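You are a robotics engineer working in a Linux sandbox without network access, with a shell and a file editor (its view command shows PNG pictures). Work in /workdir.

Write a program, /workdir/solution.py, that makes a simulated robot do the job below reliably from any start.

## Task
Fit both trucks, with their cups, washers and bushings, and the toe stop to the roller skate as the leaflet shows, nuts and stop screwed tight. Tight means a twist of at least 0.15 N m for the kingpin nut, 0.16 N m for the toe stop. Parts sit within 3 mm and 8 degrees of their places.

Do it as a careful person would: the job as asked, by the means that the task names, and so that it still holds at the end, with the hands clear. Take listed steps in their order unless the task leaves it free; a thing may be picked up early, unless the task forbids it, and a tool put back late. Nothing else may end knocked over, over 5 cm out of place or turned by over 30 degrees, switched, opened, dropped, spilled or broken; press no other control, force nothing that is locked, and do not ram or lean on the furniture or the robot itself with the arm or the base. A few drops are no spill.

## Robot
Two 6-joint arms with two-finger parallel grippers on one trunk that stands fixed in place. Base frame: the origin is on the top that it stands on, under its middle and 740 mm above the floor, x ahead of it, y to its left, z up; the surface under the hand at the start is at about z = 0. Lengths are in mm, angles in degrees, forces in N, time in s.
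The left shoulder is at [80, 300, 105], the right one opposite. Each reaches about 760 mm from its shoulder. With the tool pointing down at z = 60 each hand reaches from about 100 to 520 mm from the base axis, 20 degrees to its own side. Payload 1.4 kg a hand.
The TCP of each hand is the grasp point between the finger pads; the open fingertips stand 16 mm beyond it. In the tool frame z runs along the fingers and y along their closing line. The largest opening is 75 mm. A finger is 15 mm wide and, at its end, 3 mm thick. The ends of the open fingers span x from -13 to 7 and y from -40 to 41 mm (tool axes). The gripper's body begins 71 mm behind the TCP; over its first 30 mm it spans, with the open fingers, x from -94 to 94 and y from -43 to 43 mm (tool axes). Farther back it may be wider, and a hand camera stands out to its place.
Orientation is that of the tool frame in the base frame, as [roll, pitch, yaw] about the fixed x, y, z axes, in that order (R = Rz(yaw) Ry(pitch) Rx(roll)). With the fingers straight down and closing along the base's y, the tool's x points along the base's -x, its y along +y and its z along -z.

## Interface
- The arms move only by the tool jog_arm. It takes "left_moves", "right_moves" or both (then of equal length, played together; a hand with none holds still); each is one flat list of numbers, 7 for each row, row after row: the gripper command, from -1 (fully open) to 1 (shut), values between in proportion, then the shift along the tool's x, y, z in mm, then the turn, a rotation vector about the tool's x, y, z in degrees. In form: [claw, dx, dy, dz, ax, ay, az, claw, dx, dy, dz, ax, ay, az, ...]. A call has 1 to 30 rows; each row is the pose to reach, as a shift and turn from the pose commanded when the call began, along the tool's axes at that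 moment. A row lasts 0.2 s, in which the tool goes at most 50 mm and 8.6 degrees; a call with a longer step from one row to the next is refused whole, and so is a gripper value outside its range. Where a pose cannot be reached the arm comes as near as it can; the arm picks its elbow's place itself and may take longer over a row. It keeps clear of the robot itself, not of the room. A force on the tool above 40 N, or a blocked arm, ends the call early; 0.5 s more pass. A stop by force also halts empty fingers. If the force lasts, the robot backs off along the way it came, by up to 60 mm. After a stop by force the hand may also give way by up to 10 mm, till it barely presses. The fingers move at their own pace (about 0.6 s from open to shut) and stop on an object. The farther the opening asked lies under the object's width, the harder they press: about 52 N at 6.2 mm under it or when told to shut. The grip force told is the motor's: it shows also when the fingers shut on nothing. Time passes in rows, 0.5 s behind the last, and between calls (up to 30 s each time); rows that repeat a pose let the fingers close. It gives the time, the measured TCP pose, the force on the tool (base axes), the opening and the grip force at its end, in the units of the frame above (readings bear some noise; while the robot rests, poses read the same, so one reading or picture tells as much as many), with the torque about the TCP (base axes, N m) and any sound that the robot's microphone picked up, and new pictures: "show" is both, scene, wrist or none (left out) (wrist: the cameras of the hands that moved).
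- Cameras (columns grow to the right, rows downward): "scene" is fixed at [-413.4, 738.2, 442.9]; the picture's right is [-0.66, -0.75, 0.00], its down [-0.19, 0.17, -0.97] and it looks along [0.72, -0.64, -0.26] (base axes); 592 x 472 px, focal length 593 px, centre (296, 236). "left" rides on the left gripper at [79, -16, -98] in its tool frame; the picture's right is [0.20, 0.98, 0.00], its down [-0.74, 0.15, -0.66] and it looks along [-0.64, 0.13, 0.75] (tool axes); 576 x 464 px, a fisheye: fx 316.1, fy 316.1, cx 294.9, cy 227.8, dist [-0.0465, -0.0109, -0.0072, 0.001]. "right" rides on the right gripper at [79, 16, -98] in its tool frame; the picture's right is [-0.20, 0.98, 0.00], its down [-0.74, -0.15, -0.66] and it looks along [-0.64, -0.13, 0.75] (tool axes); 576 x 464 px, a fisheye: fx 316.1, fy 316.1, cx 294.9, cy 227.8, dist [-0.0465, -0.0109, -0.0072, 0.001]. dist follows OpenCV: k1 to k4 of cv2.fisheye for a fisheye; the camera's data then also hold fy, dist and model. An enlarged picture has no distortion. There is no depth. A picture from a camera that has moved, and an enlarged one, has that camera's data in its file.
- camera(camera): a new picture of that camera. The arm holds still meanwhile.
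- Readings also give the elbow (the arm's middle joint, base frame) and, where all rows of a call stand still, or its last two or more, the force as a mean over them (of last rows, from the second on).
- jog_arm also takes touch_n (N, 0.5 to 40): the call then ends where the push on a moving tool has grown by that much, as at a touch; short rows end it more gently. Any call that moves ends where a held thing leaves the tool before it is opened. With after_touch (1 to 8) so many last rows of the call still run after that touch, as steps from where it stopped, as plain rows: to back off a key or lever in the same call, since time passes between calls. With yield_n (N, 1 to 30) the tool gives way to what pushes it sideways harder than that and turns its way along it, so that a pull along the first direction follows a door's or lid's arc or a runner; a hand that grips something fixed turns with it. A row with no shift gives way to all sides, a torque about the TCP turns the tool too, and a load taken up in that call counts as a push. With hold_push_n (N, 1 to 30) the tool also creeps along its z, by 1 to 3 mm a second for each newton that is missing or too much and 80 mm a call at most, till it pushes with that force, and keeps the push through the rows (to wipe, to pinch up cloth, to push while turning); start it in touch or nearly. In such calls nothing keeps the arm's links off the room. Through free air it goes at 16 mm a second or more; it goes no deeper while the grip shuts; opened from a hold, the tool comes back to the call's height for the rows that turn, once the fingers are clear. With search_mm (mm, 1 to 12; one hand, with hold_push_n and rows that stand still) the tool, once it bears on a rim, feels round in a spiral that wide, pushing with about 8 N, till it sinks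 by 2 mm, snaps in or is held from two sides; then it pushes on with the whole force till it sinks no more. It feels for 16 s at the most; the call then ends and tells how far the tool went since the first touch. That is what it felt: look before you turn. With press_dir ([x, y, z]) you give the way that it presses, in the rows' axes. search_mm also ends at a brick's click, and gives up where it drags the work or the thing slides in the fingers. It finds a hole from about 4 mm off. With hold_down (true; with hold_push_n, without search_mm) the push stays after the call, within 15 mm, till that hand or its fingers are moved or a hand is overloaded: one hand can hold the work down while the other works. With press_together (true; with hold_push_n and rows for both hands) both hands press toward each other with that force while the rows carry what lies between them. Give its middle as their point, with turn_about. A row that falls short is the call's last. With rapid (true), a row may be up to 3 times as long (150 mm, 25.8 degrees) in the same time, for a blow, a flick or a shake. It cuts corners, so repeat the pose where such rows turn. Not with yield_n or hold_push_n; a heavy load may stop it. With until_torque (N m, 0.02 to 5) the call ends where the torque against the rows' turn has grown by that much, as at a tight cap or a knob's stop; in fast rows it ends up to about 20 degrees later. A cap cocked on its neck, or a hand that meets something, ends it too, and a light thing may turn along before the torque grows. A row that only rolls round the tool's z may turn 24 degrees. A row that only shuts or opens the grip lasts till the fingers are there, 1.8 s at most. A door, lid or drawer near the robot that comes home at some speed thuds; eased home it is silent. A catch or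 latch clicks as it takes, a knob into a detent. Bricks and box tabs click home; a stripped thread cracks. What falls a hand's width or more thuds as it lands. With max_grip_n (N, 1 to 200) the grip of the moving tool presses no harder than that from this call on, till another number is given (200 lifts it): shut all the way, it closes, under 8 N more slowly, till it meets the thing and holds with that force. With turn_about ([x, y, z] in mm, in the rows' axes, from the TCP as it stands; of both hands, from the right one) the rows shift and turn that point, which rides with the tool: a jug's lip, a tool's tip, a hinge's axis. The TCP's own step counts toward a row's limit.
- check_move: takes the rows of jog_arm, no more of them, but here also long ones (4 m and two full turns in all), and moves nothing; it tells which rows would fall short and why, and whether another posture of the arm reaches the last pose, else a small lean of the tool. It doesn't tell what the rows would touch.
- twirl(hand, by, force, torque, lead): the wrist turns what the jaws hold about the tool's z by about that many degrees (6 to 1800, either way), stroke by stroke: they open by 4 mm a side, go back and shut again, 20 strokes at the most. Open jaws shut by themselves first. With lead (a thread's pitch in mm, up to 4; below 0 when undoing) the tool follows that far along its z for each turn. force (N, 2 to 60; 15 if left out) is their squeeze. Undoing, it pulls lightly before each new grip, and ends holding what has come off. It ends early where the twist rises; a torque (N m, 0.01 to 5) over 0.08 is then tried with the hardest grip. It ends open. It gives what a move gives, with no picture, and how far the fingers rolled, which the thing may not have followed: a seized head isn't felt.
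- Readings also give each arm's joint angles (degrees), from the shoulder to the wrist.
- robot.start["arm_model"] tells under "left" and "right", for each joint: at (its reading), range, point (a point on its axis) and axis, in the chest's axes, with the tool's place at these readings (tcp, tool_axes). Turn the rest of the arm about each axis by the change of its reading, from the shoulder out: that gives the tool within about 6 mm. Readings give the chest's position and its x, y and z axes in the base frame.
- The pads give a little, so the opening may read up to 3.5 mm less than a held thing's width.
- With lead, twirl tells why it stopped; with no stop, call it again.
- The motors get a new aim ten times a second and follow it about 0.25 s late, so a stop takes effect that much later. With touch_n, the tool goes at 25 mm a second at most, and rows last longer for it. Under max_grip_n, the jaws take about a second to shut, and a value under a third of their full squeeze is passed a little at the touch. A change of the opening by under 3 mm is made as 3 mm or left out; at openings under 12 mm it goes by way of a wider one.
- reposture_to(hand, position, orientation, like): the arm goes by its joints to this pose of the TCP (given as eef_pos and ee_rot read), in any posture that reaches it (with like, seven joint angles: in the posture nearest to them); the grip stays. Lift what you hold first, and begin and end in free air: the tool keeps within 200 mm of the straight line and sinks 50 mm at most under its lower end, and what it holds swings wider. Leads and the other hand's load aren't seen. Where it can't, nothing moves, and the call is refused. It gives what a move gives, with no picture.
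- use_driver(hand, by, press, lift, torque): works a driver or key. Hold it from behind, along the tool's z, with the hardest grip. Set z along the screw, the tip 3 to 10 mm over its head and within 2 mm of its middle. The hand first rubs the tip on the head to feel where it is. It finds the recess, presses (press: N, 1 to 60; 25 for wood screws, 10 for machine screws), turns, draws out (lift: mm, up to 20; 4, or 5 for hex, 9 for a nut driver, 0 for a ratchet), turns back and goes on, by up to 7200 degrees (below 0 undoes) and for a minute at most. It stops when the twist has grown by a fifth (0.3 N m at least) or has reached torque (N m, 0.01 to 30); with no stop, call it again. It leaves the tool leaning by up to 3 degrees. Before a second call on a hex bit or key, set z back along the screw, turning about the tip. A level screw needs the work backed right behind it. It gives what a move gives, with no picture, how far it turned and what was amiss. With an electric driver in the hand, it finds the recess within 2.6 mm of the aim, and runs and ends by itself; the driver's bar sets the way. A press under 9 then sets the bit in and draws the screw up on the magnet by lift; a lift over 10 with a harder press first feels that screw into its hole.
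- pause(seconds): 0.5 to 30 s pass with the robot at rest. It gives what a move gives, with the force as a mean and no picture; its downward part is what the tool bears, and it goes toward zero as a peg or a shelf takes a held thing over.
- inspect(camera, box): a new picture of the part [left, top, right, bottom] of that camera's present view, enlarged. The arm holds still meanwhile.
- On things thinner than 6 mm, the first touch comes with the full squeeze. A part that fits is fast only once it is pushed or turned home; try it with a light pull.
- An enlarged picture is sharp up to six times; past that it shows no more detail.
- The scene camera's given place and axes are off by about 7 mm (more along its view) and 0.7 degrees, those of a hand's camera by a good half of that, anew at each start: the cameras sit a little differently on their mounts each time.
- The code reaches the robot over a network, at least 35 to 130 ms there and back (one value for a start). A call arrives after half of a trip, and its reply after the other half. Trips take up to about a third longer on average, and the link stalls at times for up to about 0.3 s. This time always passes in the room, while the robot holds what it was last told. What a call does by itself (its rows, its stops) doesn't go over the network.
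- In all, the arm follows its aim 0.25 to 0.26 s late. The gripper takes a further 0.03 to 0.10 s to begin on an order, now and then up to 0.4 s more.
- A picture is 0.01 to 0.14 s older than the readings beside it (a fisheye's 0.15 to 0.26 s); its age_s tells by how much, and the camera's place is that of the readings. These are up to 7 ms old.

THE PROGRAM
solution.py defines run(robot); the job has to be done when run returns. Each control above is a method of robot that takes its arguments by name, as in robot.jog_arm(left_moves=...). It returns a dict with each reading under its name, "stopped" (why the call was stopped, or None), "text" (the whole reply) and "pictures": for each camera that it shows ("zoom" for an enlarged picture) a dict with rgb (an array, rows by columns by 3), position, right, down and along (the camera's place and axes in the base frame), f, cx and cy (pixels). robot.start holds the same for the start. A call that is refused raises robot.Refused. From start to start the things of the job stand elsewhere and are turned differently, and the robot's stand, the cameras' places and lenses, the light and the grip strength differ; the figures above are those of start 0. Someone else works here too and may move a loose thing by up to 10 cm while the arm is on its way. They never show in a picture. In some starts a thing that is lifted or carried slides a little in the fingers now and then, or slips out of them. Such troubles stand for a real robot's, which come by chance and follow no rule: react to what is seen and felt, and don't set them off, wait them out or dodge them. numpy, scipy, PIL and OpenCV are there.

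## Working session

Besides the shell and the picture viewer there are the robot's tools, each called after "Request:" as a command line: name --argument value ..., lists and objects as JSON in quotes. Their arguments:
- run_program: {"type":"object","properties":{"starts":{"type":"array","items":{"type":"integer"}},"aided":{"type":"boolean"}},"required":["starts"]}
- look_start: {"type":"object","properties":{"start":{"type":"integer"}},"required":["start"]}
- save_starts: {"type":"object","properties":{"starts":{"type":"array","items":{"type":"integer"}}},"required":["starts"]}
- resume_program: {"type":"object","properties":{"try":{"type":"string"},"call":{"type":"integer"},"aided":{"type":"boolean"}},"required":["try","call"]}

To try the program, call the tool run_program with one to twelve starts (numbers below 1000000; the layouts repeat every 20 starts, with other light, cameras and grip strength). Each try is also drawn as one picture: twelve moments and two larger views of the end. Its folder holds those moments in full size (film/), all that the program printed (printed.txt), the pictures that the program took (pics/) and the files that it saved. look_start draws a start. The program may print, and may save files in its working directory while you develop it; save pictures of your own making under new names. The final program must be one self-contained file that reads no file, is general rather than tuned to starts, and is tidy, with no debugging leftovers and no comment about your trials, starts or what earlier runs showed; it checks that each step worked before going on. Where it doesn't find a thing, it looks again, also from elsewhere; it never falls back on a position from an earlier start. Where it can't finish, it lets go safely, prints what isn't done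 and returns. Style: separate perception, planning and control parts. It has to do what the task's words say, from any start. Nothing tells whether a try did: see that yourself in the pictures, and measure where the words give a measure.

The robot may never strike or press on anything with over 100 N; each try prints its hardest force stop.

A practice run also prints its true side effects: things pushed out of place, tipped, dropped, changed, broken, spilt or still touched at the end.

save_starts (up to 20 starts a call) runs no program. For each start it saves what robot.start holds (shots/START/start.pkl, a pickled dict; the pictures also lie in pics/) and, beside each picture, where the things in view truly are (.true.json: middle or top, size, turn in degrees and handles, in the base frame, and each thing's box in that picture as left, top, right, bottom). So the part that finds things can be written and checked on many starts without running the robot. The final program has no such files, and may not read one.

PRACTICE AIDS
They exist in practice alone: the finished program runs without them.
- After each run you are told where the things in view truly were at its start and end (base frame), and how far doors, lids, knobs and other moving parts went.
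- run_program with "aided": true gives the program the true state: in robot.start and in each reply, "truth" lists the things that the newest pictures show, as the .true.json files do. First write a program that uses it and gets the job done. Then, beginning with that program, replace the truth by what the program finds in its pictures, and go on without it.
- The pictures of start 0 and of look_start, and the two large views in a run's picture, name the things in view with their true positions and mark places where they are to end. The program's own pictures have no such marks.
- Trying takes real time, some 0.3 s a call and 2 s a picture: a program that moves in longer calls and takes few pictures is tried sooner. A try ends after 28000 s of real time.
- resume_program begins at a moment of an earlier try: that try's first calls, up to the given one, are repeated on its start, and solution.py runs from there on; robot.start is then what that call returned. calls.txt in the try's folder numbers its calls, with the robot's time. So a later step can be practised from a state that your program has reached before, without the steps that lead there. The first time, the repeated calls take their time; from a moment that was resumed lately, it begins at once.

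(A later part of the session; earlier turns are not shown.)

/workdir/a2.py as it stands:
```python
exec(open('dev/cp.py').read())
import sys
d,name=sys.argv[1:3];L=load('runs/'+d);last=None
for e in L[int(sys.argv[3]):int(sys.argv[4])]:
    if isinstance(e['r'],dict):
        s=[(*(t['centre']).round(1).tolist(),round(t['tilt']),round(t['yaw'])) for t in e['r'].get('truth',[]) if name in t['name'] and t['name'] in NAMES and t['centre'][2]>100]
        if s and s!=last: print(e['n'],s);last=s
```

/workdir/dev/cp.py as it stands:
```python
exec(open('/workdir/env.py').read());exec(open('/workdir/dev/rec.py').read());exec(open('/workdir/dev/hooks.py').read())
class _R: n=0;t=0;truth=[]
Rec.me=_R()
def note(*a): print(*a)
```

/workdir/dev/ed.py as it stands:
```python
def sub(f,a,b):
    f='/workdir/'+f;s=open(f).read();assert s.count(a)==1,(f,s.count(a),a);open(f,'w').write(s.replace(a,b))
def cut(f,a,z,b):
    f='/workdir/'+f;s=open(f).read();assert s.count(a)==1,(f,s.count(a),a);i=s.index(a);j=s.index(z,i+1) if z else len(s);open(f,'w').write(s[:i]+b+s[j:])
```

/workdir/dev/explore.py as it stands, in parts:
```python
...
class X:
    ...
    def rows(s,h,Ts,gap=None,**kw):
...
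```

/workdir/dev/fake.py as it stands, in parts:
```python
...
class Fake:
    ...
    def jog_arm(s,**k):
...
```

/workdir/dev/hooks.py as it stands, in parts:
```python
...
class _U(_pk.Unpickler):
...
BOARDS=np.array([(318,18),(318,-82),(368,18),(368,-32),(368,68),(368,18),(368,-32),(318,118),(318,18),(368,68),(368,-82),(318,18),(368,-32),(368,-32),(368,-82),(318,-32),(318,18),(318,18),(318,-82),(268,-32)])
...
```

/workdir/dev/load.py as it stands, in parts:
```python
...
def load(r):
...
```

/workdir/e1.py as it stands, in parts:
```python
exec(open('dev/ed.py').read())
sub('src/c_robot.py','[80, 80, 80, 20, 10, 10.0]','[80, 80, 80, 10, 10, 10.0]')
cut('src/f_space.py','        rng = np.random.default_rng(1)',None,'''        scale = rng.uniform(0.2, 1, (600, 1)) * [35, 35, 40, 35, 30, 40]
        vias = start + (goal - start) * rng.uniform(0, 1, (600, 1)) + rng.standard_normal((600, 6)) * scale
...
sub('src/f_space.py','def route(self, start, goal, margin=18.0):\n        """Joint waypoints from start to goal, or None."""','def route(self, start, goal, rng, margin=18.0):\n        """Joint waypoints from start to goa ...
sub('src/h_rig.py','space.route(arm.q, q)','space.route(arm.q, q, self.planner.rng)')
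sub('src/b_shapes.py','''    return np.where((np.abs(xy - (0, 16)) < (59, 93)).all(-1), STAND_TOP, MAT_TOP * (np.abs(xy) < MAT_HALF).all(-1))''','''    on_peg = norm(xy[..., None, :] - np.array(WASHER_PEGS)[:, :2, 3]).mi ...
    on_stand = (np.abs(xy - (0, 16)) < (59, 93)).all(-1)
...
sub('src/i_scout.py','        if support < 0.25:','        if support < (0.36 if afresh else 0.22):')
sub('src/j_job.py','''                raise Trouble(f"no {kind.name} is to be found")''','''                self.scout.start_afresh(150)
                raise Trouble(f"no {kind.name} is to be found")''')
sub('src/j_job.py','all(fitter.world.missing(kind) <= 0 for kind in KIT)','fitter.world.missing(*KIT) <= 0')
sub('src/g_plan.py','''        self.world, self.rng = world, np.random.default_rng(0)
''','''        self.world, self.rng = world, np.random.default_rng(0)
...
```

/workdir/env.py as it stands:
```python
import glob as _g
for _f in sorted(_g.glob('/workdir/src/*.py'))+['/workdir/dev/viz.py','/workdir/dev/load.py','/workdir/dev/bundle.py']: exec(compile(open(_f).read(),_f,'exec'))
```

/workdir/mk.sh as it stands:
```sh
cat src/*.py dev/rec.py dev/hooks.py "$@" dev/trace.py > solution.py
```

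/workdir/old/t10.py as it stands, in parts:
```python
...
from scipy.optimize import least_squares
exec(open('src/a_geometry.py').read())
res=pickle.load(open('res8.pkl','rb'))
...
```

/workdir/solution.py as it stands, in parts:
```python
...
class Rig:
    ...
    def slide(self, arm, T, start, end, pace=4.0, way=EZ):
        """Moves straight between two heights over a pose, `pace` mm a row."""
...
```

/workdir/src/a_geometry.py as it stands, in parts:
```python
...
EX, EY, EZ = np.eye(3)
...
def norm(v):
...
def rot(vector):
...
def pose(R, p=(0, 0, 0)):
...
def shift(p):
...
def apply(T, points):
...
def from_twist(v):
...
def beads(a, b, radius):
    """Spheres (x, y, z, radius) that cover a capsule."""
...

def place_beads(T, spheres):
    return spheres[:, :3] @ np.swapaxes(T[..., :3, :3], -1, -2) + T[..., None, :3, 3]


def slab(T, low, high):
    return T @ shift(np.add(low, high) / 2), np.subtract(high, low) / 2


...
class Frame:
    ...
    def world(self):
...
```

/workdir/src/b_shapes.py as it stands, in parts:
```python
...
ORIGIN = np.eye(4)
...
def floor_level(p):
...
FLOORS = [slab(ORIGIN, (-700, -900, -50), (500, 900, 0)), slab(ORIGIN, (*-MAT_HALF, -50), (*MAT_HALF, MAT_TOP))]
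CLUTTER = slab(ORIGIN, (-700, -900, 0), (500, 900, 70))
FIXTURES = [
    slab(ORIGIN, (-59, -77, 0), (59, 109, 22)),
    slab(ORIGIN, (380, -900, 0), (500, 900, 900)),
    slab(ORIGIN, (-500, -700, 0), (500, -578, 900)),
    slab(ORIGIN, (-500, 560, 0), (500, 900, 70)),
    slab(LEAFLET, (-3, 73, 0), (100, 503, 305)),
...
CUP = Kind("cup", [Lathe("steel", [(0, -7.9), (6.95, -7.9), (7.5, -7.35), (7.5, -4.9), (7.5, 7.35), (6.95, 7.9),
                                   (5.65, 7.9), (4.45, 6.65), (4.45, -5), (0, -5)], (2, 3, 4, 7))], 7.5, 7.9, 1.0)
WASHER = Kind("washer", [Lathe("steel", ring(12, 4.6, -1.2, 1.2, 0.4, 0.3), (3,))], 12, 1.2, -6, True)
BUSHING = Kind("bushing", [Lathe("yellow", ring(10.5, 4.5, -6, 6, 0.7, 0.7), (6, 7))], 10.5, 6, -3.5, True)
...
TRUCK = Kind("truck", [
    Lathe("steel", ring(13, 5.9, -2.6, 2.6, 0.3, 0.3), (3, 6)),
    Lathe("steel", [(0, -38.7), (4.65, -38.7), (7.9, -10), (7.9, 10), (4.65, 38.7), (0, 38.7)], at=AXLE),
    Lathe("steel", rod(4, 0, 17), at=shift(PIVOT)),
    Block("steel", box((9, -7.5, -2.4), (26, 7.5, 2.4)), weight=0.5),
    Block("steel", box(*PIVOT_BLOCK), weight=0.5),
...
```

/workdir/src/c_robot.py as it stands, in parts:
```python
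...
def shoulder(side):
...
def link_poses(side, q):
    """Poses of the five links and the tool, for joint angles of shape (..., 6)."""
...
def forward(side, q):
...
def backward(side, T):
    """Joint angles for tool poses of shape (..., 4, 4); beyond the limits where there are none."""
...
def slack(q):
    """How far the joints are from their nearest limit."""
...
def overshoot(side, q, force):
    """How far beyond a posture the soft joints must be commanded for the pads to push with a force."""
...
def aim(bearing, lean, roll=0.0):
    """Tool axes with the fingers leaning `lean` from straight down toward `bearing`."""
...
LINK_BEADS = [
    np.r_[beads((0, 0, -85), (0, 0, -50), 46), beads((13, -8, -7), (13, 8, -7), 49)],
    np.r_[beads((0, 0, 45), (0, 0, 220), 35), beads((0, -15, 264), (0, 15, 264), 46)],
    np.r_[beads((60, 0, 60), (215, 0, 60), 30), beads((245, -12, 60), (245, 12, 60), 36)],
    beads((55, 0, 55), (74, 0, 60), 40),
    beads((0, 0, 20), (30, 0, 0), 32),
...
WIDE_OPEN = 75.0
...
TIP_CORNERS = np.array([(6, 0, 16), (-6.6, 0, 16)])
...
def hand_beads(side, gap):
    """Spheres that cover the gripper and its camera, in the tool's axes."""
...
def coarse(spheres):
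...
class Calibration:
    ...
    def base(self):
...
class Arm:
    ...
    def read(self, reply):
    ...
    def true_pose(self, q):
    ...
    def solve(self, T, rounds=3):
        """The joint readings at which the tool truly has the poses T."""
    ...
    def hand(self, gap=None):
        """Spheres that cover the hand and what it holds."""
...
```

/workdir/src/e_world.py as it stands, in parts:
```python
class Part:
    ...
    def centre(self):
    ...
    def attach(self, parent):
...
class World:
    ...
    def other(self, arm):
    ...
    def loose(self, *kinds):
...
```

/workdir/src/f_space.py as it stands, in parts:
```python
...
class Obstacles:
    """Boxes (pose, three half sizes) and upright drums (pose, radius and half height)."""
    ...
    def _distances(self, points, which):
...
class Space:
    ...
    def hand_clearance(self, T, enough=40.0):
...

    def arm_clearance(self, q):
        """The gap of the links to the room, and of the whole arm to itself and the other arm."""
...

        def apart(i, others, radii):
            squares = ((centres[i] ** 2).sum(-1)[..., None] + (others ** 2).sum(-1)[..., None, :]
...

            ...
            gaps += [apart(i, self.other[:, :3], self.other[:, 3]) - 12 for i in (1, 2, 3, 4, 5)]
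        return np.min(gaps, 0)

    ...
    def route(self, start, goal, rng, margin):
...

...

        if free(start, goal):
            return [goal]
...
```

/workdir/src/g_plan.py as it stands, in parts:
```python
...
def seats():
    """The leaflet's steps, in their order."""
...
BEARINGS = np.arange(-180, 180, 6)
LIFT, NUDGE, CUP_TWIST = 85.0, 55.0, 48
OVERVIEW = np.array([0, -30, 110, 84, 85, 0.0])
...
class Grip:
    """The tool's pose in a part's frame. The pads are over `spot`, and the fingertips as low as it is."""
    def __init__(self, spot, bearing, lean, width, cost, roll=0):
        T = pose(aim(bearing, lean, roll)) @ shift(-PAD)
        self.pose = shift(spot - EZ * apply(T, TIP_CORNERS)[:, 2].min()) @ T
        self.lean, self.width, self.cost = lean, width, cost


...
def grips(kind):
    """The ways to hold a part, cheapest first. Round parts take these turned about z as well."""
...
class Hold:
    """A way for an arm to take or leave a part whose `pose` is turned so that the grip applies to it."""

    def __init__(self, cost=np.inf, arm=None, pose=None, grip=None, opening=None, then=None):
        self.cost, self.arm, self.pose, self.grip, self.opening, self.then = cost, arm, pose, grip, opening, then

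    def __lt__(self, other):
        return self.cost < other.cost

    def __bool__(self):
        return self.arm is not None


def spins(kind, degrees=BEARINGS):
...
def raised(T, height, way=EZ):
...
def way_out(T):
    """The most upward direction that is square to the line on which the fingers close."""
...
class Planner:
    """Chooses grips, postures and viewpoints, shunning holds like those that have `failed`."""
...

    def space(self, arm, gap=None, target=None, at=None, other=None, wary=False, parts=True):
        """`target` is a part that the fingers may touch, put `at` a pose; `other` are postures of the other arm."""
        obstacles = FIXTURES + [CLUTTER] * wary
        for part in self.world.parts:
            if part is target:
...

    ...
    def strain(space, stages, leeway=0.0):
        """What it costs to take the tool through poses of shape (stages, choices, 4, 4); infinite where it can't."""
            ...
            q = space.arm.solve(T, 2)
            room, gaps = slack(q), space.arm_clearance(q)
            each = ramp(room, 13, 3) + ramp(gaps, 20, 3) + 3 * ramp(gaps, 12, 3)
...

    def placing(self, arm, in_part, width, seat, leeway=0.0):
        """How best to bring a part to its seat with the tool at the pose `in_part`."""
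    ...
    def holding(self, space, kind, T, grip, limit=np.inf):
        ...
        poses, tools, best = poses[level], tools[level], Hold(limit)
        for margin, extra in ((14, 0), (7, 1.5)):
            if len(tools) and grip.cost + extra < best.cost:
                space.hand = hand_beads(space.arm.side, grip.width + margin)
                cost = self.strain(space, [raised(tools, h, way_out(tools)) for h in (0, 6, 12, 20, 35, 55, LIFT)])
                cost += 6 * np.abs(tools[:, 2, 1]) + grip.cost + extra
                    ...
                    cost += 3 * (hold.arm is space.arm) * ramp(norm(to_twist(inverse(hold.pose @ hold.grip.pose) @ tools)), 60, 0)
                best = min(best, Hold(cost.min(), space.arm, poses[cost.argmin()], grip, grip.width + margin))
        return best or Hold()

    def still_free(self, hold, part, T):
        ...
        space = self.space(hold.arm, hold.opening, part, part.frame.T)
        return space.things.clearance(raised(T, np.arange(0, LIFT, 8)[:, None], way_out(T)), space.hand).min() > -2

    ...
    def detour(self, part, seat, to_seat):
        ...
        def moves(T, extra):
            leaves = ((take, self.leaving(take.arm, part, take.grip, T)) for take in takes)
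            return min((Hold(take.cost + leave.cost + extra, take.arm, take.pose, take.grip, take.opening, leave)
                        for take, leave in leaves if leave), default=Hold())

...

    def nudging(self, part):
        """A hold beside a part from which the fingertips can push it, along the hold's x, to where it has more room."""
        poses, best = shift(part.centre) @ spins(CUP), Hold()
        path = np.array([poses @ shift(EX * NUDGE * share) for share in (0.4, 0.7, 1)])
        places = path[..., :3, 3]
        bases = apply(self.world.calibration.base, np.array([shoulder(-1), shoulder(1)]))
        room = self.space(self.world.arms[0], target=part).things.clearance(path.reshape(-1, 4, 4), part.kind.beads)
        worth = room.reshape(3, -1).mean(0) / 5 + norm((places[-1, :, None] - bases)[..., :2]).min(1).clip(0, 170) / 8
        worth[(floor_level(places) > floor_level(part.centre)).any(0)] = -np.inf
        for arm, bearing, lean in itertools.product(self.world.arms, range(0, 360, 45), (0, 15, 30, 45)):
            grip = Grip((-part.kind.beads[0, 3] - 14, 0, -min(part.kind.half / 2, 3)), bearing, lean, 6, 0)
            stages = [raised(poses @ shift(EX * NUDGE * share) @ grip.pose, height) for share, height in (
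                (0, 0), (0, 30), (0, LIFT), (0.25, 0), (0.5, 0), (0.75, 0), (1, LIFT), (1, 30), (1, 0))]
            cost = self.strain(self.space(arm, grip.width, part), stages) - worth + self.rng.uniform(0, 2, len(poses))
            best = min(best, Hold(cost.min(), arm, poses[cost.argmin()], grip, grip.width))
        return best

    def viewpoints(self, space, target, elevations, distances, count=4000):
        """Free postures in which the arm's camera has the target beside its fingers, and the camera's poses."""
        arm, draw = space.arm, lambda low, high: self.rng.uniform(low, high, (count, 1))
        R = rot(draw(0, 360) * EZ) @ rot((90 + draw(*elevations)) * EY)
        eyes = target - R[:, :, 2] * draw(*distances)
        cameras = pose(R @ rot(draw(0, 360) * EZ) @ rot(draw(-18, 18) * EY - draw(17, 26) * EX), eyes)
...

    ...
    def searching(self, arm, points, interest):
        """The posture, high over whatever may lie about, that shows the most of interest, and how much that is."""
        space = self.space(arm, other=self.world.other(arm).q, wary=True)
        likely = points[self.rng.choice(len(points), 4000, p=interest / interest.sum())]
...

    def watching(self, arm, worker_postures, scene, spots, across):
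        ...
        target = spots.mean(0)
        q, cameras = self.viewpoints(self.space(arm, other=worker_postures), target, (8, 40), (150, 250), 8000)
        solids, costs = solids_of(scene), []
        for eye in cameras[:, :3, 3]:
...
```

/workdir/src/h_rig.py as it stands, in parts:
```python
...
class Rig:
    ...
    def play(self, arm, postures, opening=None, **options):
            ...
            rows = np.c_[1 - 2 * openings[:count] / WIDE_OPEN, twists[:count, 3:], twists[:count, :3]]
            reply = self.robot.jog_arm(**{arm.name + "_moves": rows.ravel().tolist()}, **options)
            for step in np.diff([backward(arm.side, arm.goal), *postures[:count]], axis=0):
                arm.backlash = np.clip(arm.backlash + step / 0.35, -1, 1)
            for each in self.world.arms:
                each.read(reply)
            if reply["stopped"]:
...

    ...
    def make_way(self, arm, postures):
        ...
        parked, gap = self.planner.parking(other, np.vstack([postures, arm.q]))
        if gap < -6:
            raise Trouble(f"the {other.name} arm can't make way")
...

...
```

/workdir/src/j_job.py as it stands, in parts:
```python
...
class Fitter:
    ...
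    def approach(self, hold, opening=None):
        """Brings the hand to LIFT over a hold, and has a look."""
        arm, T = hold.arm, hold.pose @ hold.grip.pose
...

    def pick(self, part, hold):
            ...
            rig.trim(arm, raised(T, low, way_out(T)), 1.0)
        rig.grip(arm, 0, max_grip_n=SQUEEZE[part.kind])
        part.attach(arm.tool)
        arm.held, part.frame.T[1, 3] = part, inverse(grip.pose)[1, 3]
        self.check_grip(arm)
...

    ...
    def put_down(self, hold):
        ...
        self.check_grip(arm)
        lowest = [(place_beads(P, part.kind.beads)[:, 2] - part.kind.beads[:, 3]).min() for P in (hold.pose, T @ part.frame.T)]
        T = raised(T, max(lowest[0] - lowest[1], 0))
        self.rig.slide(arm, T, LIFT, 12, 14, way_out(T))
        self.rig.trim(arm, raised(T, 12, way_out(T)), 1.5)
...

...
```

```bash
cd /workdir && sed -i "s/(t\['centre'\]).round(1).tolist()/np.array(t['centre']).round().astype(int).tolist()/" a2.py; python3 a2.py 017_start48 cup 280 400 | head -20;  python3 a2.py 017_start48 truck 295 400 | head -14
```

```text
280 [(318, 93, 212, 1, 174), (317, -47, 211, 0, 87)]
394 [(320, 93, 212, 7, 174), (317, -47, 211, 0, 87)]
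295 [(318, 69, 241, 1, 90)]
297 [(317, 70, 239, 1, 90)]
298 [(318, 70, 240, 1, 90)]
301 [(318, 70, 224, 1, 90)]
318 [(318, 70, 224, 1, 90), (363, -229, 108, 1, -90)]
319 [(318, 70, 224, 1, 90), (318, -29, 261, 2, -91)]
320 [(318, 70, 224, 1, 90), (319, -30, 257, 2, -91)]
321 [(317, 70, 224, 3, 91), (319, -30, 257, 2, -91)]
324 [(317, 70, 224, 3, 91), (318, -23, 258, 1, -90)]
325 [(317, 70, 224, 3, 91), (318, -24, 257, 1, -90)]
328 [(317, 70, 224, 3, 91), (317, -24, 249, 1, -90)]
331 [(317, 70, 224, 3, 91), (318, -24, 240, 1, -90)]
333 [(317, 70, 224, 3, 91), (317, -24, 240, 1, -90)]
334 [(317, 70, 224, 3, 91), (318, -24, 224, 1, -90)]
```

```bash
cd /workdir && cat > a5.py <<'E'
exec(open('dev/cp.py').read())
np.set_printoptions(precision=0)
import sys
d='runs/'+sys.argv[1];L=load(d);n,f=_U(open([c for c in sorted(glob.glob(d+'/cp_*')) if int(c[-8:-4])<int(sys.argv[2])][-1],'rb')).load();w=f.world
O=Obstacles([(p.frame.T@T,h) for p in w.parts if p.seat for T,h in p.kind.bulk]+FIXTURES[4:])
for e in L[n:int(sys.argv[3])+1]:
    r=e['r']
    if e['name']=='jog_arm':
        for a in w.arms:
            m=e['kw'].get(a.name+'_moves')
            if m:
                m=np.reshape(m,(-1,7));P=a.goal@from_twist(np.c_[m[:,4:],m[:,1:4]]);a.goal=P[-1]
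                if e['n']>=int(sys.argv[2]):
                    q=backward(a.side,P);links=[w.calibration.base@T for T in link_poses(a.side,q)[:5]]+[a.true_pose(q)];best=[]
                    for i,(T,g) in enumerate(zip(links,LINK_BEADS+[hand_beads(a.side,a.gap)])):
                        D=O._distances(place_beads(T,g),slice(None))-g[:,3:];k=np.unravel_index(D.argmin(),D.shape);best.append((round(D.min()),i,int(k[0]),g[k[1]],O.poses[k[2],:3,3]))
                    print(e['n'],a.name,len(m),*['| %d link%d row%d %s %s'%b for b in sorted(best,key=lambda b:b[0])[:2]])
        for a in w.arms: a.read(r)
E
python3 a5.py 017_start48 372 395; python3 a5.py 017_start48 318 321;  python3 a2.py 017_start48 truck 335 400 | head -14
```

```text
372 left 22 | 26 link5 row0 [ 5. 39. 15.  2.] [  0.   5. 157.] | 106 link0 row13 [13. -8. -7. 49.] [-95. 300.  16.]
375 left 8 | 105 link5 row6 [-6. 39. 15.  2.] [-95. 300.  16.] | 106 link0 row0 [13. -8. -7. 49.] [-95. 300.  16.]
378 left 3 | 78 link5 row1 [-1. 39. 15.  2.] [-95. 300.  16.] | 107 link0 row0 [13. -8. -7. 49.] [-95. 300.  16.]
381 left 8 | 77 link5 row1 [-6. 39. 15.  2.] [-95. 300.  16.] | 106 link0 row3 [13. -8. -7. 49.] [-95. 300.  16.]
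384 left 8 | 86 link5 row0 [-6. 39. 15.  2.] [-95. 300.  16.] | 106 link0 row6 [13. -8. -7. 49.] [-95. 300.  16.]
387 left 11 | 105 link5 row0 [-6. 39. 15.  2.] [-95. 300.  16.] | 106 link0 row0 [13. -8. -7. 49.] [-95. 300.  16.]
390 left 11 | 109 link0 row0 [  0.   0. -85.  46.] [-95. 300.  16.] | 111 link5 row8 [ 5. 39. 15.  2.] [-95. 300.  16.]
393 left 19 | 105 link5 row6 [  5. -39.  15.   2.] [-95. 300.  16.] | 106 link0 row9 [13. -8. -7. 49.] [-95. 300.  16.]
394 right 15 | -16 link5 row6 [  83.   17. -103.   21.] [-55.  62. 233.] | 66 link4 row6 [30.  0.  0. 32.] [-55.  62. 233.]
318 right 5 | 38 link5 row0 [-6. -8. 15.  2.] [  45. -232.   21.] | 101 link0 row0 [13.  8. -7. 49.] [ -95. -300.   16.]
319 right 14 | 36 link5 row12 [-6. -8. 15.  2.] [  0. -29. 225.] | 100 link0 row12 [13. -8. -7. 49.] [ -95. -300.   16.]
320 right 7 | 35 link5 row5 [-6. -8. 15.  2.] [  0. -29. 225.] | 100 link0 row5 [13. -8. -7. 49.] [ -95. -300.   16.]
321 left 14 | 17 link5 row11 [ 5. 12. 15.  2.] [  0.  39. 225.] | 102 link4 row12 [30.  0.  0. 32.] [-55.  62. 233.]
335 [(317, 70, 224, 3, 91), (318, -24, 224, 0, -90)]
336 [(317, 70, 224, 3, 91), (318, -24, 223, 0, -90)]
339 [(318, 70, 224, 1, 91), (318, -24, 223, 0, -90)]
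394 [(318, 70, 224, 3, 85), (317, -24, 223, 0, -90)]
396 [(318, 70, 224, 2, 85), (317, -24, 223, 0, -90)]
```

```bash
cd /workdir && python3 - <<'E'
exec(open('dev/ed.py').read())
cut('src/f_space.py','    def arm_clearance(','        def apart(','''    def arm_gaps(self, q):
        """The gaps of the links to the room, and of the whole arm to itself and the other arm, one kind a row."""
        links = [self.base @ T for T in link_poses(self.arm.side, q)[:5]] + [self.arm.true_pose(q)]
        groups = LINK_BEADS + [coarse(self.hand)]
        centres = [place_beads(T, group) for T, group in zip(links, groups)]

''')
cut('src/f_space.py','        return np.min(gaps, 0)','        if free(start, goal)','''        return np.array(gaps)

    def gaps(self, q):
        return np.vstack([self.hand_clearance(self.arm.true_pose(q)), self.arm_gaps(q)])

    def clearance(self, q):
        return self.gaps(q).min(0)

    def route(self, start, goal, rng, margin):
        """Joint waypoints from start to goal, found by growing paths from both ends, or None.

        Near the ends, gaps may be as narrow as they are there.
        """
        ends = np.array([start, goal])
        spots, gaps = forward(self.arm.side, ends)[:, :3, 3], self.gaps(ends)
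        if gaps[:, 1].min() < -5:
            return None

        def free(a, b):
            q = np.linspace(a, b, int(np.abs((b - a) * [1, 1, 1, 0.6, 0.5, 0.3]).max() / 1.5) + 2)
            away = norm(forward(self.arm.side, q)[:, None, :3, 3] - spots)
            wanted = np.maximum(gaps[:, None] + 0.15 * away, np.minimum(gaps[:, None] + 0.5 * away, 0)) - 1.5
            return (self.gaps(q) > np.minimum(wanted.min(-1), margin)).all()

''')
sub('src/g_plan.py','space.arm_clearance(q)','space.arm_gaps(q).min(0)')
sub('src/g_plan.py','space = self.space(arm, other=self.world.other(arm).q, wary=True)','space = self.space(arm, WIDE_OPEN, other=self.world.other(arm).q, wary=True)')
sub('src/g_plan.py','''        q, cameras = self.viewpoints(self.space(arm, other=worker_postures), target, (8, 40), (150, 250), 8000)
''','''        space = self.space(arm, WIDE_OPEN, other=worker_postures, wary=True)
        q, cameras = self.viewpoints(space, target, (8, 40), (150, 250), 8000)
''')
sub('src/h_rig.py','if gap < -6:','if gap < -4:')
E
sed -i 's/if not h: s+=.FAIL.;break/if not h: s+="FAIL"+str(bool(pl.nudging(part)));break/' t1.py; export OMP_NUM_THREADS=1 OPENBLAS_NUM_THREADS=1; time python3 t1.py 0
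```

```text
0 l2 r2 l1 r1 l0 r0 l5C r17E>r6C r2 l3>l0 l2 r2 l2/l114 r15>r4/r114 r2/r108 47s
1 l2 r4 l1 r1 r0 r1 l15E>l4C r254E>r20E>r8E l1 l2 r2 r3 l2/l114 l3/r108 r2/r102 33s
2 l3 r2 l0 r0 l0 r0 l6E r6E r4 r5 r2 FAILFalse l2/l114 l2/r114 r1/r108 33s
3 l2 r2 l0 r0 l0 r0 l10C>l4C r17E>r5C r0 l2 l1 r1 l3/l114 r5/r114 r1/r114 26s
4 l2 r2 l0 l0 l0 l0 l11C>l8E r5C l2 r1 r2 r1 l1/l114 l2/r108 r1/r108 20s
5 l2 r4 l0 r0 l0 r0 l9E r8E l1 r1 l1 r1 l2/l114 l2/r114 r1/r108 19s
6 l3 r2 l0 r0 l0 r1 l8E r6E l0 r2 l1 r1 l2/l114 r2/r114 r1/r114 20s
7 l2 r2 l0 l1 l1 r2 l8E r5C l6 r8 l3 r2 l4/l108 l13>l3/r114 r1/r114 34s
8 l2 r2 l1 r1 l0 r0 l15E>l5C r6C r1 FAILFalse l2 r2 l2/l114 l3/r114 r6/r108 31s
9 l2 r2 l0 r1 l0 r1 l5E r15E>r4C r2 r11 l2 r1 l1/l114 l2/r108 r1/r108 28s
10 l2 r2 r0 r0 r0 r1 l7C r7E l1 l2 l1 l3 l2/l108 l16>l4/r114 r1/r114 23s
11 l2 r2 l1 r1 l0 r0 l15E>l5C r6C l0 r0 l2 r2 l2/l114 r2/r114 r16>r4/r108 28s
12 l4 r2 l0 r0 l0 r0 l8E r6E l0 r13 l1 r1 l2/l114 l3/r114 r2/r114 21s
13 l8 r6 l0 r0 l0 r1 l6C r6E l0 l5 l1 r1 l2/l114 r2/r114 r1/r114 21s
14 l2 r2 r0 r0 r0 r0 l5C r8E l6 r8 l1 l3 l2/l108 r14>r3/r114 r1/r114 29s
15 l2 r2 l1 r1 l0 r1 l5C r9E r2 l8 l2 r2 l2/l114 r2/r114 l423>l8>l4/r102 50s
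16 l2 r2 l1 r1 l0 r0 l5C r4C l0 r1 l2 r2 l1/l114 l2/r114 r1/r108 20s
17 l2 FAILTrue l1 r1 l0 r0 l5C r6C l1 r11 l2 r2 l3/l114 r4/r114 r16>r4/r108 48s
18 l3 r5 l1 r1 l1 l2 l14E>l4C r12C>r8E r2 FAILFalse l2 r2 l2/l114 r3/r108 r1/r102 35s
19 l2 r3 r2 r3 r0 l2 l14E>l4C r15E>r5C l1 l7 l8 FAILFalse l2/l114 l2/r108 r1/r102 110s
real	6m32.150s
user	11m17.710s
sys	0m0.299s
```

```bash
cd /workdir && cat > t2.py <<'E'
exec(open('t1.py').read().split('def job')[0])
np.set_printoptions(precision=0)
for n,kind in ((8,BUSHING),(17,CUP),(18,BUSHING),(19,WASHER)):
    w=layout(n,np.random.default_rng(n));pl=Planner(w)
    for p in w.loose(kind):
        H=[(a.name[0],int(g.lean),round(float(h.cost))) for a in w.arms for g in grips(kind) for h in [pl.leaving(a,p,g,p.frame.T)] if h]
        if len(H)<12:
            print(n,p.centre,p.centre+np.r_[BOARDS[n],0],p.axis*10,H,[(q.kind.name,q.centre) for q in w.parts if q is not p and norm(q.centre-p.centre)<60])
E
python3 t2.py
```

```text
8 [-139.  317.   11.] [179. 335.  11.] [-8.  0.  6.] [] [('washer', array([-95., 300.,  23.]))]
17 [-65. 350.   7.] [253. 368.   7.] [ 6. -8. -0.] [] []
18 [-140. -259.   11.] [ 178. -341.   11.] [-7.  0.  7.] [] [('washer', array([ -95., -245.,   23.]))]
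19 [ -95. -300.   23.] [ 173. -332.   23.] [ 0.  0. 10.] [('r', 12, 3), ('r', 0, 3), ('r', 12, 3), ('r', 12, 6), ('r', 12, 4), ('r', 0, 3), ('r', 0, 4), ('r', 0, 4), ('r', 12, 4), ('r', 0, 5)] [('washer', array([ -95., -245.,   23.]))]
```

```bash
cd /workdir && cat > t2.py <<'E'
exec(open('t1.py').read().split('def job')[0])
np.set_printoptions(precision=0)
w=layout(19,np.random.default_rng(0));pl=Planner(w);S=seats()
G=[g for g in grips(WASHER) if g.lean in (0,12,22,28) and abs(g.cost-abs(g.lean-38)/20)<1e-6]
for s in S:
    if s.kind is WASHER: print(s.name,[(a.name[0],int(g.lean),round(float(h.cost))) for a in w.arms for g in G for h in [pl.placing(a,g.pose,g.width,s)] if h])
for p in w.loose(WASHER):
  a=w.arms[int(p.centre[1]<0)];sp=pl.space(a,31,p,p.frame.T)
  for g in G[:2]:
    T=shift(p.centre)@spins(WASHER)@g.pose;q=a.solve(T);ok=slack(q)>0;Q=a.solve(raised(T,LIFT))
    g0=sp.arm_gaps(q[ok]).min(0);i=np.argsort(-np.minimum(g0,slack(q[ok])))[:3];print(p.centre,g.lean,g0[i],slack(q[ok])[i],slack(Q[ok])[i],sp.arm_gaps(Q[ok]).min(0)[i],sp.hand_clearance(T[ok])[i],q[ok][i[0]])
E
python3 t2.py
```

```text
rear lower washer []
front lower washer []
rear upper washer []
front upper washer []
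[-95. 245.  23.] 28 [35. 29. 33.] [10. 10.  9.] [-0.  1.  2.] [40. 40. 40.] [5. 5. 5.] [  20.  -23.  144.   67.   63. -108.]
[-95. 245.  23.] 22 [36. 34. 35.] [10. 10. 10.] [1. 2. 3.] [40. 40. 40.] [5. 5. 5.] [  28.  -24.  144.   67.   69. -105.]
[-95. 300.  23.] 28 [11. 10.  9.] [7. 7. 6.] [-4. -4. -2.] [38. 38. 37.] [5. 5. 5.] [ 37. -29. 147.  72. 116. 111.]
[-95. 300.  23.] 22 [12. 11. 12.] [7. 7. 7.] [-2. -2. -3.] [39. 40. 39.] [5. 5. 5.] [ 28. -31. 147.  70. 111. 107.]
[ -95. -300.   23.] 28 [11. 10.  9.] [7. 7. 6.] [-4. -4. -2.] [38. 38. 37.] [5. 5. 5.] [ -37.  -29.  147.   72.   64. -111.]
[ -95. -300.   23.] 22 [12. 11. 12.] [7. 7. 7.] [-2. -2. -3.] [39. 40. 39.] [5. 5. 5.] [ -28.  -31.  147.   70.   69. -107.]
[ -95. -245.   23.] 28 [8. 7. 5.] [6. 6. 5.] [-4. -3. -2.] [36. 36. 34.] [5. 5. 5.] [ -10.  -31.  148.   72.   63. -108.]
[ -95. -245.   23.] 22 [10. 10.  9.] [7. 7. 6.] [-3. -3. -2.] [37. 37. 37.] [5. 5. 5.] [  -1.  -31.  147.   71.   69. -110.]
```

```bash
cd /workdir && python3 - <<'E'
exec(open('dev/ed.py').read())
sub('src/g_plan.py','''    """A way for an arm to take or leave a part whose `pose` is turned so that the grip applies to it."""

    def __init__(self, cost=np.inf, arm=None, pose=None, grip=None, opening=None, then=None):
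        self.cost, self.arm, self.pose, self.grip, self.opening, self.then = cost, arm, pose, grip, opening, then
''','''    """A way for an arm to take or leave a part whose `pose` is turned so that the grip applies to it.

    The hand comes down from the height `lift`, and `then` is the hold at which it will let go.
    """

    def __init__(self, cost=np.inf, arm=None, pose=None, grip=None, opening=None, lift=None, then=None):
        self.cost, self.arm, self.pose, self.grip = cost, arm, pose, grip
        self.opening, self.lift, self.then = opening, lift, then
''')
sub('src/g_plan.py','for margin, extra in ((14, 0), (7, 1.5)):','''low = LIFT if kind is TRUCK else LOW_LIFT
        for margin, lift, extra in ((14, LIFT, 0), (10, low, 1.2), (7, low, 2)):''')
sub('src/g_plan.py','for h in (0, 6, 12, 20, 35, 55, LIFT)])','for h in (0, 6, 12, 20, 35, 50, lift)])')
sub('src/g_plan.py','grip, grip.width + margin))','grip, grip.width + margin, lift))')
sub('src/g_plan.py','''        return space.things.clearance(raised(T, np.arange(0, LIFT, 8)[:, None], way_out(T)), space.hand).min() > -2''','''        poses = raised(T, np.arange(0, hold.lift, 8)[:, None], way_out(T))
        return space.things.clearance(poses, space.hand).min() > -2''')
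sub('src/g_plan.py','take.grip, take.opening, leave)','take.grip, take.opening, take.lift, leave)')
sub('src/g_plan.py','LIFT, NUDGE, CUP_TWIST = 85.0, 55.0, 48','LIFT, LOW_LIFT, NUDGE, CUP_TWIST = 85.0, 52.0, 60.0, 48')
cut('src/g_plan.py','    def nudging(','    def viewpoints(','''    def nudging(self, part):
        """A hold beside a part from which the fingertips can push it, along the hold's x, to where it has more room."""
        draws = self.rng.uniform(0, (360, 360, 45, 360), (6000, 4))
        poses, best = pose(rot(draws[:, :1] * EZ), part.centre), Hold()
        path = np.array([poses @ shift(EX * NUDGE * share) for share in (0.4, 0.7, 1)])
        places, spot = path[..., :3, 3], (-part.kind.beads[0, 3] - 14, 0, -min(part.kind.half / 2, 3))
        bases = apply(self.world.calibration.base, np.array([shoulder(-1), shoulder(1)]))
        room = self.space(self.world.arms[0], target=part).things.clearance(path.reshape(-1, 4, 4), part.kind.beads)
        worth = room.reshape(3, -1).mean(0) / 5 + norm((places[-1, :, None] - bases)[..., :2]).min(1).clip(0, 170) / 8
        worth[(floor_level(places) > floor_level(part.centre)).any(0)] = -np.inf
        tools = poses @ Grip(spot, *draws.T[1:3], 0, 0, draws[:, 3]).pose
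        stages = [raised(raised(tools, NUDGE * share, poses[:, :3, 0]), height) for share, height in (
            (0, 0), (0, 25), (0.25, 0), (0.5, 0), (0.75, 0), (1, 25), (1, 0))]
        for arm in self.world.arms:
            space = self.space(arm, 6, part)
            cost = self.strain(space, stages) + self.strain(space, raised(np.array(stages)[[0, -1]], LOW_LIFT))
            cost += draws[:, 2] / 20 - worth
            i = cost.argmin()
            best = min(best, Hold(cost[i], arm, poses[i], Grip(spot, *draws[i, 1:3], 6, 0, draws[i, 3]), 6, LOW_LIFT))
        return best

''')
sub('src/g_plan.py','''        self.pose = shift(spot - EZ * apply(T, TIP_CORNERS)[:, 2].min()) @ T
''','''        self.pose = shift(spot - EZ * place_beads(T, TIP_CORNERS)[..., 2:].min(-2)) @ T
''')
sub('src/g_plan.py','''        obstacles = FIXTURES + [CLUTTER] * wary
''','''        obstacles = FIXTURES + [slab(ORIGIN, (-700, -900, -50), (500, 900, clutter))] * (clutter > 0)
''')
sub('src/g_plan.py','''other=None, wary=False, parts=True):
        """`target` is a part that the fingers may touch, put `at` a pose; `other` are postures of the other arm."""
''','''other=None, clutter=0.0, parts=True):
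        """`target` is a part that the fingers may touch, put `at` a pose; `other` are postures of the other arm;
        things not yet seen may lie anywhere up to the height `clutter`."""
''')
sub('src/b_shapes.py','CLUTTER = slab(ORIGIN, (-700, -900, 0), (500, 900, 70))','CLUTTER = 70.0')
import re
for f in ('g_plan','h_rig'):
    s=open('src/%s.py'%f).read().replace('wary=True','clutter=CLUTTER');open('src/%s.py'%f,'w').write(s)
sub('src/h_rig.py','''        space = self.planner.space(arm, max(arm.gap, opening or 0), other=self.world.other(arm).q, clutter=CLUTTER)
''','''        space = self.planner.space(arm, max(arm.gap, opening or 0), other=self.world.other(arm).q, clutter=CLUTTER)
''')
s=open('src/j_job.py').read().replace('to LIFT over a hold','over a hold').replace('LIFT','hold.lift');open('src/j_job.py','w').write(s)
E
grep -n "hold.lift" src/j_job.py
```

```text
20:        postures = arm.solve(np.array([raised(T, hold.lift, way_out(T)), T]))
30:        for high, low, pace in ((hold.lift, 20, 14), (20, 0, 4)):
31:            self.scout.confirm(arm, part, high == hold.lift)
43:        rig.slide(arm, T, 20, hold.lift, 16, way_out(T))
62:        self.rig.slide(arm, T, hold.lift, 12, 14, way_out(T))
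66:        self.rig.slide(arm, T, 0, hold.lift, 10, way_out(T))
77:            rig.slide(hold.arm, T, hold.lift, 12, 14)
81:            rig.slide(hold.arm, raised(T, NUDGE, ahead), 0, hold.lift, 10)
```

```bash
cd /workdir && python3 - <<'E'
exec(open('dev/ed.py').read())
sub('src/h_rig.py','''        space = self.planner.space(arm, max(arm.gap, opening or 0), other=self.world.other(arm).q, clutter=CLUTTER)
''','''        gap = max(arm.gap, opening or 0)
        level = min(lowest(arm.true_pose(end), arm.hand(gap)) for end in (arm.q, q))
        space = self.planner.space(arm, gap, other=self.world.other(arm).q, clutter=np.clip(level - 3, 35, CLUTTER))
''')
sub('src/a_geometry.py','''def place_beads(T, spheres):
    return spheres[:, :3] @ np.swapaxes(T[..., :3, :3], -1, -2) + T[..., None, :3, 3]
''','''def place_beads(T, spheres):
    return spheres[:, :3] @ np.swapaxes(T[..., :3, :3], -1, -2) + T[..., None, :3, 3]


def lowest(T, spheres):
    return (place_beads(T, spheres)[:, 2] - spheres[:, 3]).min()
''')
sub('src/j_job.py','''        lowest = [(place_beads(P, part.kind.beads)[:, 2] - part.kind.beads[:, 3]).min() for P in (hold.pose, T @ part.frame.T)]
        T = raised(T, max(lowest[0] - lowest[1], 0))
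''','''        T = raised(T, max(lowest(hold.pose, part.kind.beads) - lowest(T @ part.frame.T, part.kind.beads), 0))
''')
E
export OMP_NUM_THREADS=1 OPENBLAS_NUM_THREADS=1; time python3 t1.py 0 19 8 18 0
```

```text
19 l2 r3 r2 r3 r0 l2 l14E>l4C r15E>r5C l1 l8 l8 r10 l2/l114 l2/r108 r1/r102 59s
8 l2 r2 l1 r1 l0 r0 l15E>l5C r6C r1 l21>l2 l2 r2 l2/l114 l3/r114 r6/r108 45s
18 l3 r5 l1 r1 l1 l2 l14E>l4C r12C>r8E r2 FAILTrue l2 r2 l2/l114 r3/r108 r1/r102 47s
0 l2 r2 l1 r1 l0 r0 l5C r17E>r6C r2 l4 l2 r2 l2/l114 r14>r3/r114 r2/r108 43s
real	1m44.522s
user	3m14.369s
sys	0m0.843s
```

```bash
cd /workdir && python3 - <<'E'
exec(open('dev/ed.py').read())
sub('src/h_rig.py','''            reply = self.robot.jog_arm(**{arm.name + "_moves": rows.ravel().tolist()}, **options)
''','''            try:
                reply = self.robot.jog_arm(**{arm.name + "_moves": rows.ravel().tolist()}, **options)
            except self.robot.Refused as refusal:
                return str(refusal)
''')
sub('src/j_job.py','''        rig.grip(arm, 0, max_grip_n=SQUEEZE[part.kind])
        part.attach(arm.tool)
''','''        if part.kind is WASHER and apply(grip.pose, TIP_CORNERS)[:, 2].min() > -WASHER.half:
            rig.follow(arm, [backward(arm.side, arm.goal) + overshoot(arm.side, arm.q, -2 * EZ)] * 2)
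        rig.grip(arm, 0, max_grip_n=SQUEEZE[part.kind])
        part.attach(arm.tool)
''')
E
python3 - <<'E'
exec(open('/workdir/env.py').read())
np.set_printoptions(precision=1,suppress=True)
for p in ((250,250,12),(400,150,12)):
    q=backward(1,pose(aim(-10,40),p));d=overshoot(1,q,-2*EZ);print(d,(forward(1,q+d)-forward(1,q))[:3,3])
E
```

```text
[ 0.   0.3  0.5  1.4 -0.1 -0. ] [-8.2  2.3 -7. ]
[-0.   0.5  0.5  1.4 -0.2 -0. ] [-8.4  3.6 -8.5]
```

```bash
cd /workdir && python3 - <<'E'
exec(open('dev/ed.py').read())
sub('src/j_job.py','''            rig.follow(arm, [backward(arm.side, arm.goal) + overshoot(arm.side, arm.q, -2 * EZ)] * 2)
''','''            rig.slide(arm, T, 0, -3, 1.5)
''')
E
sh mk.sh; python3 -c "
exec(open('solution.py').read().split('import pickle as _pk')[0])"; rm -rf runs/00[2-8]_*/pics runs/01[01]_*/pics
```

```text
(no output)
```

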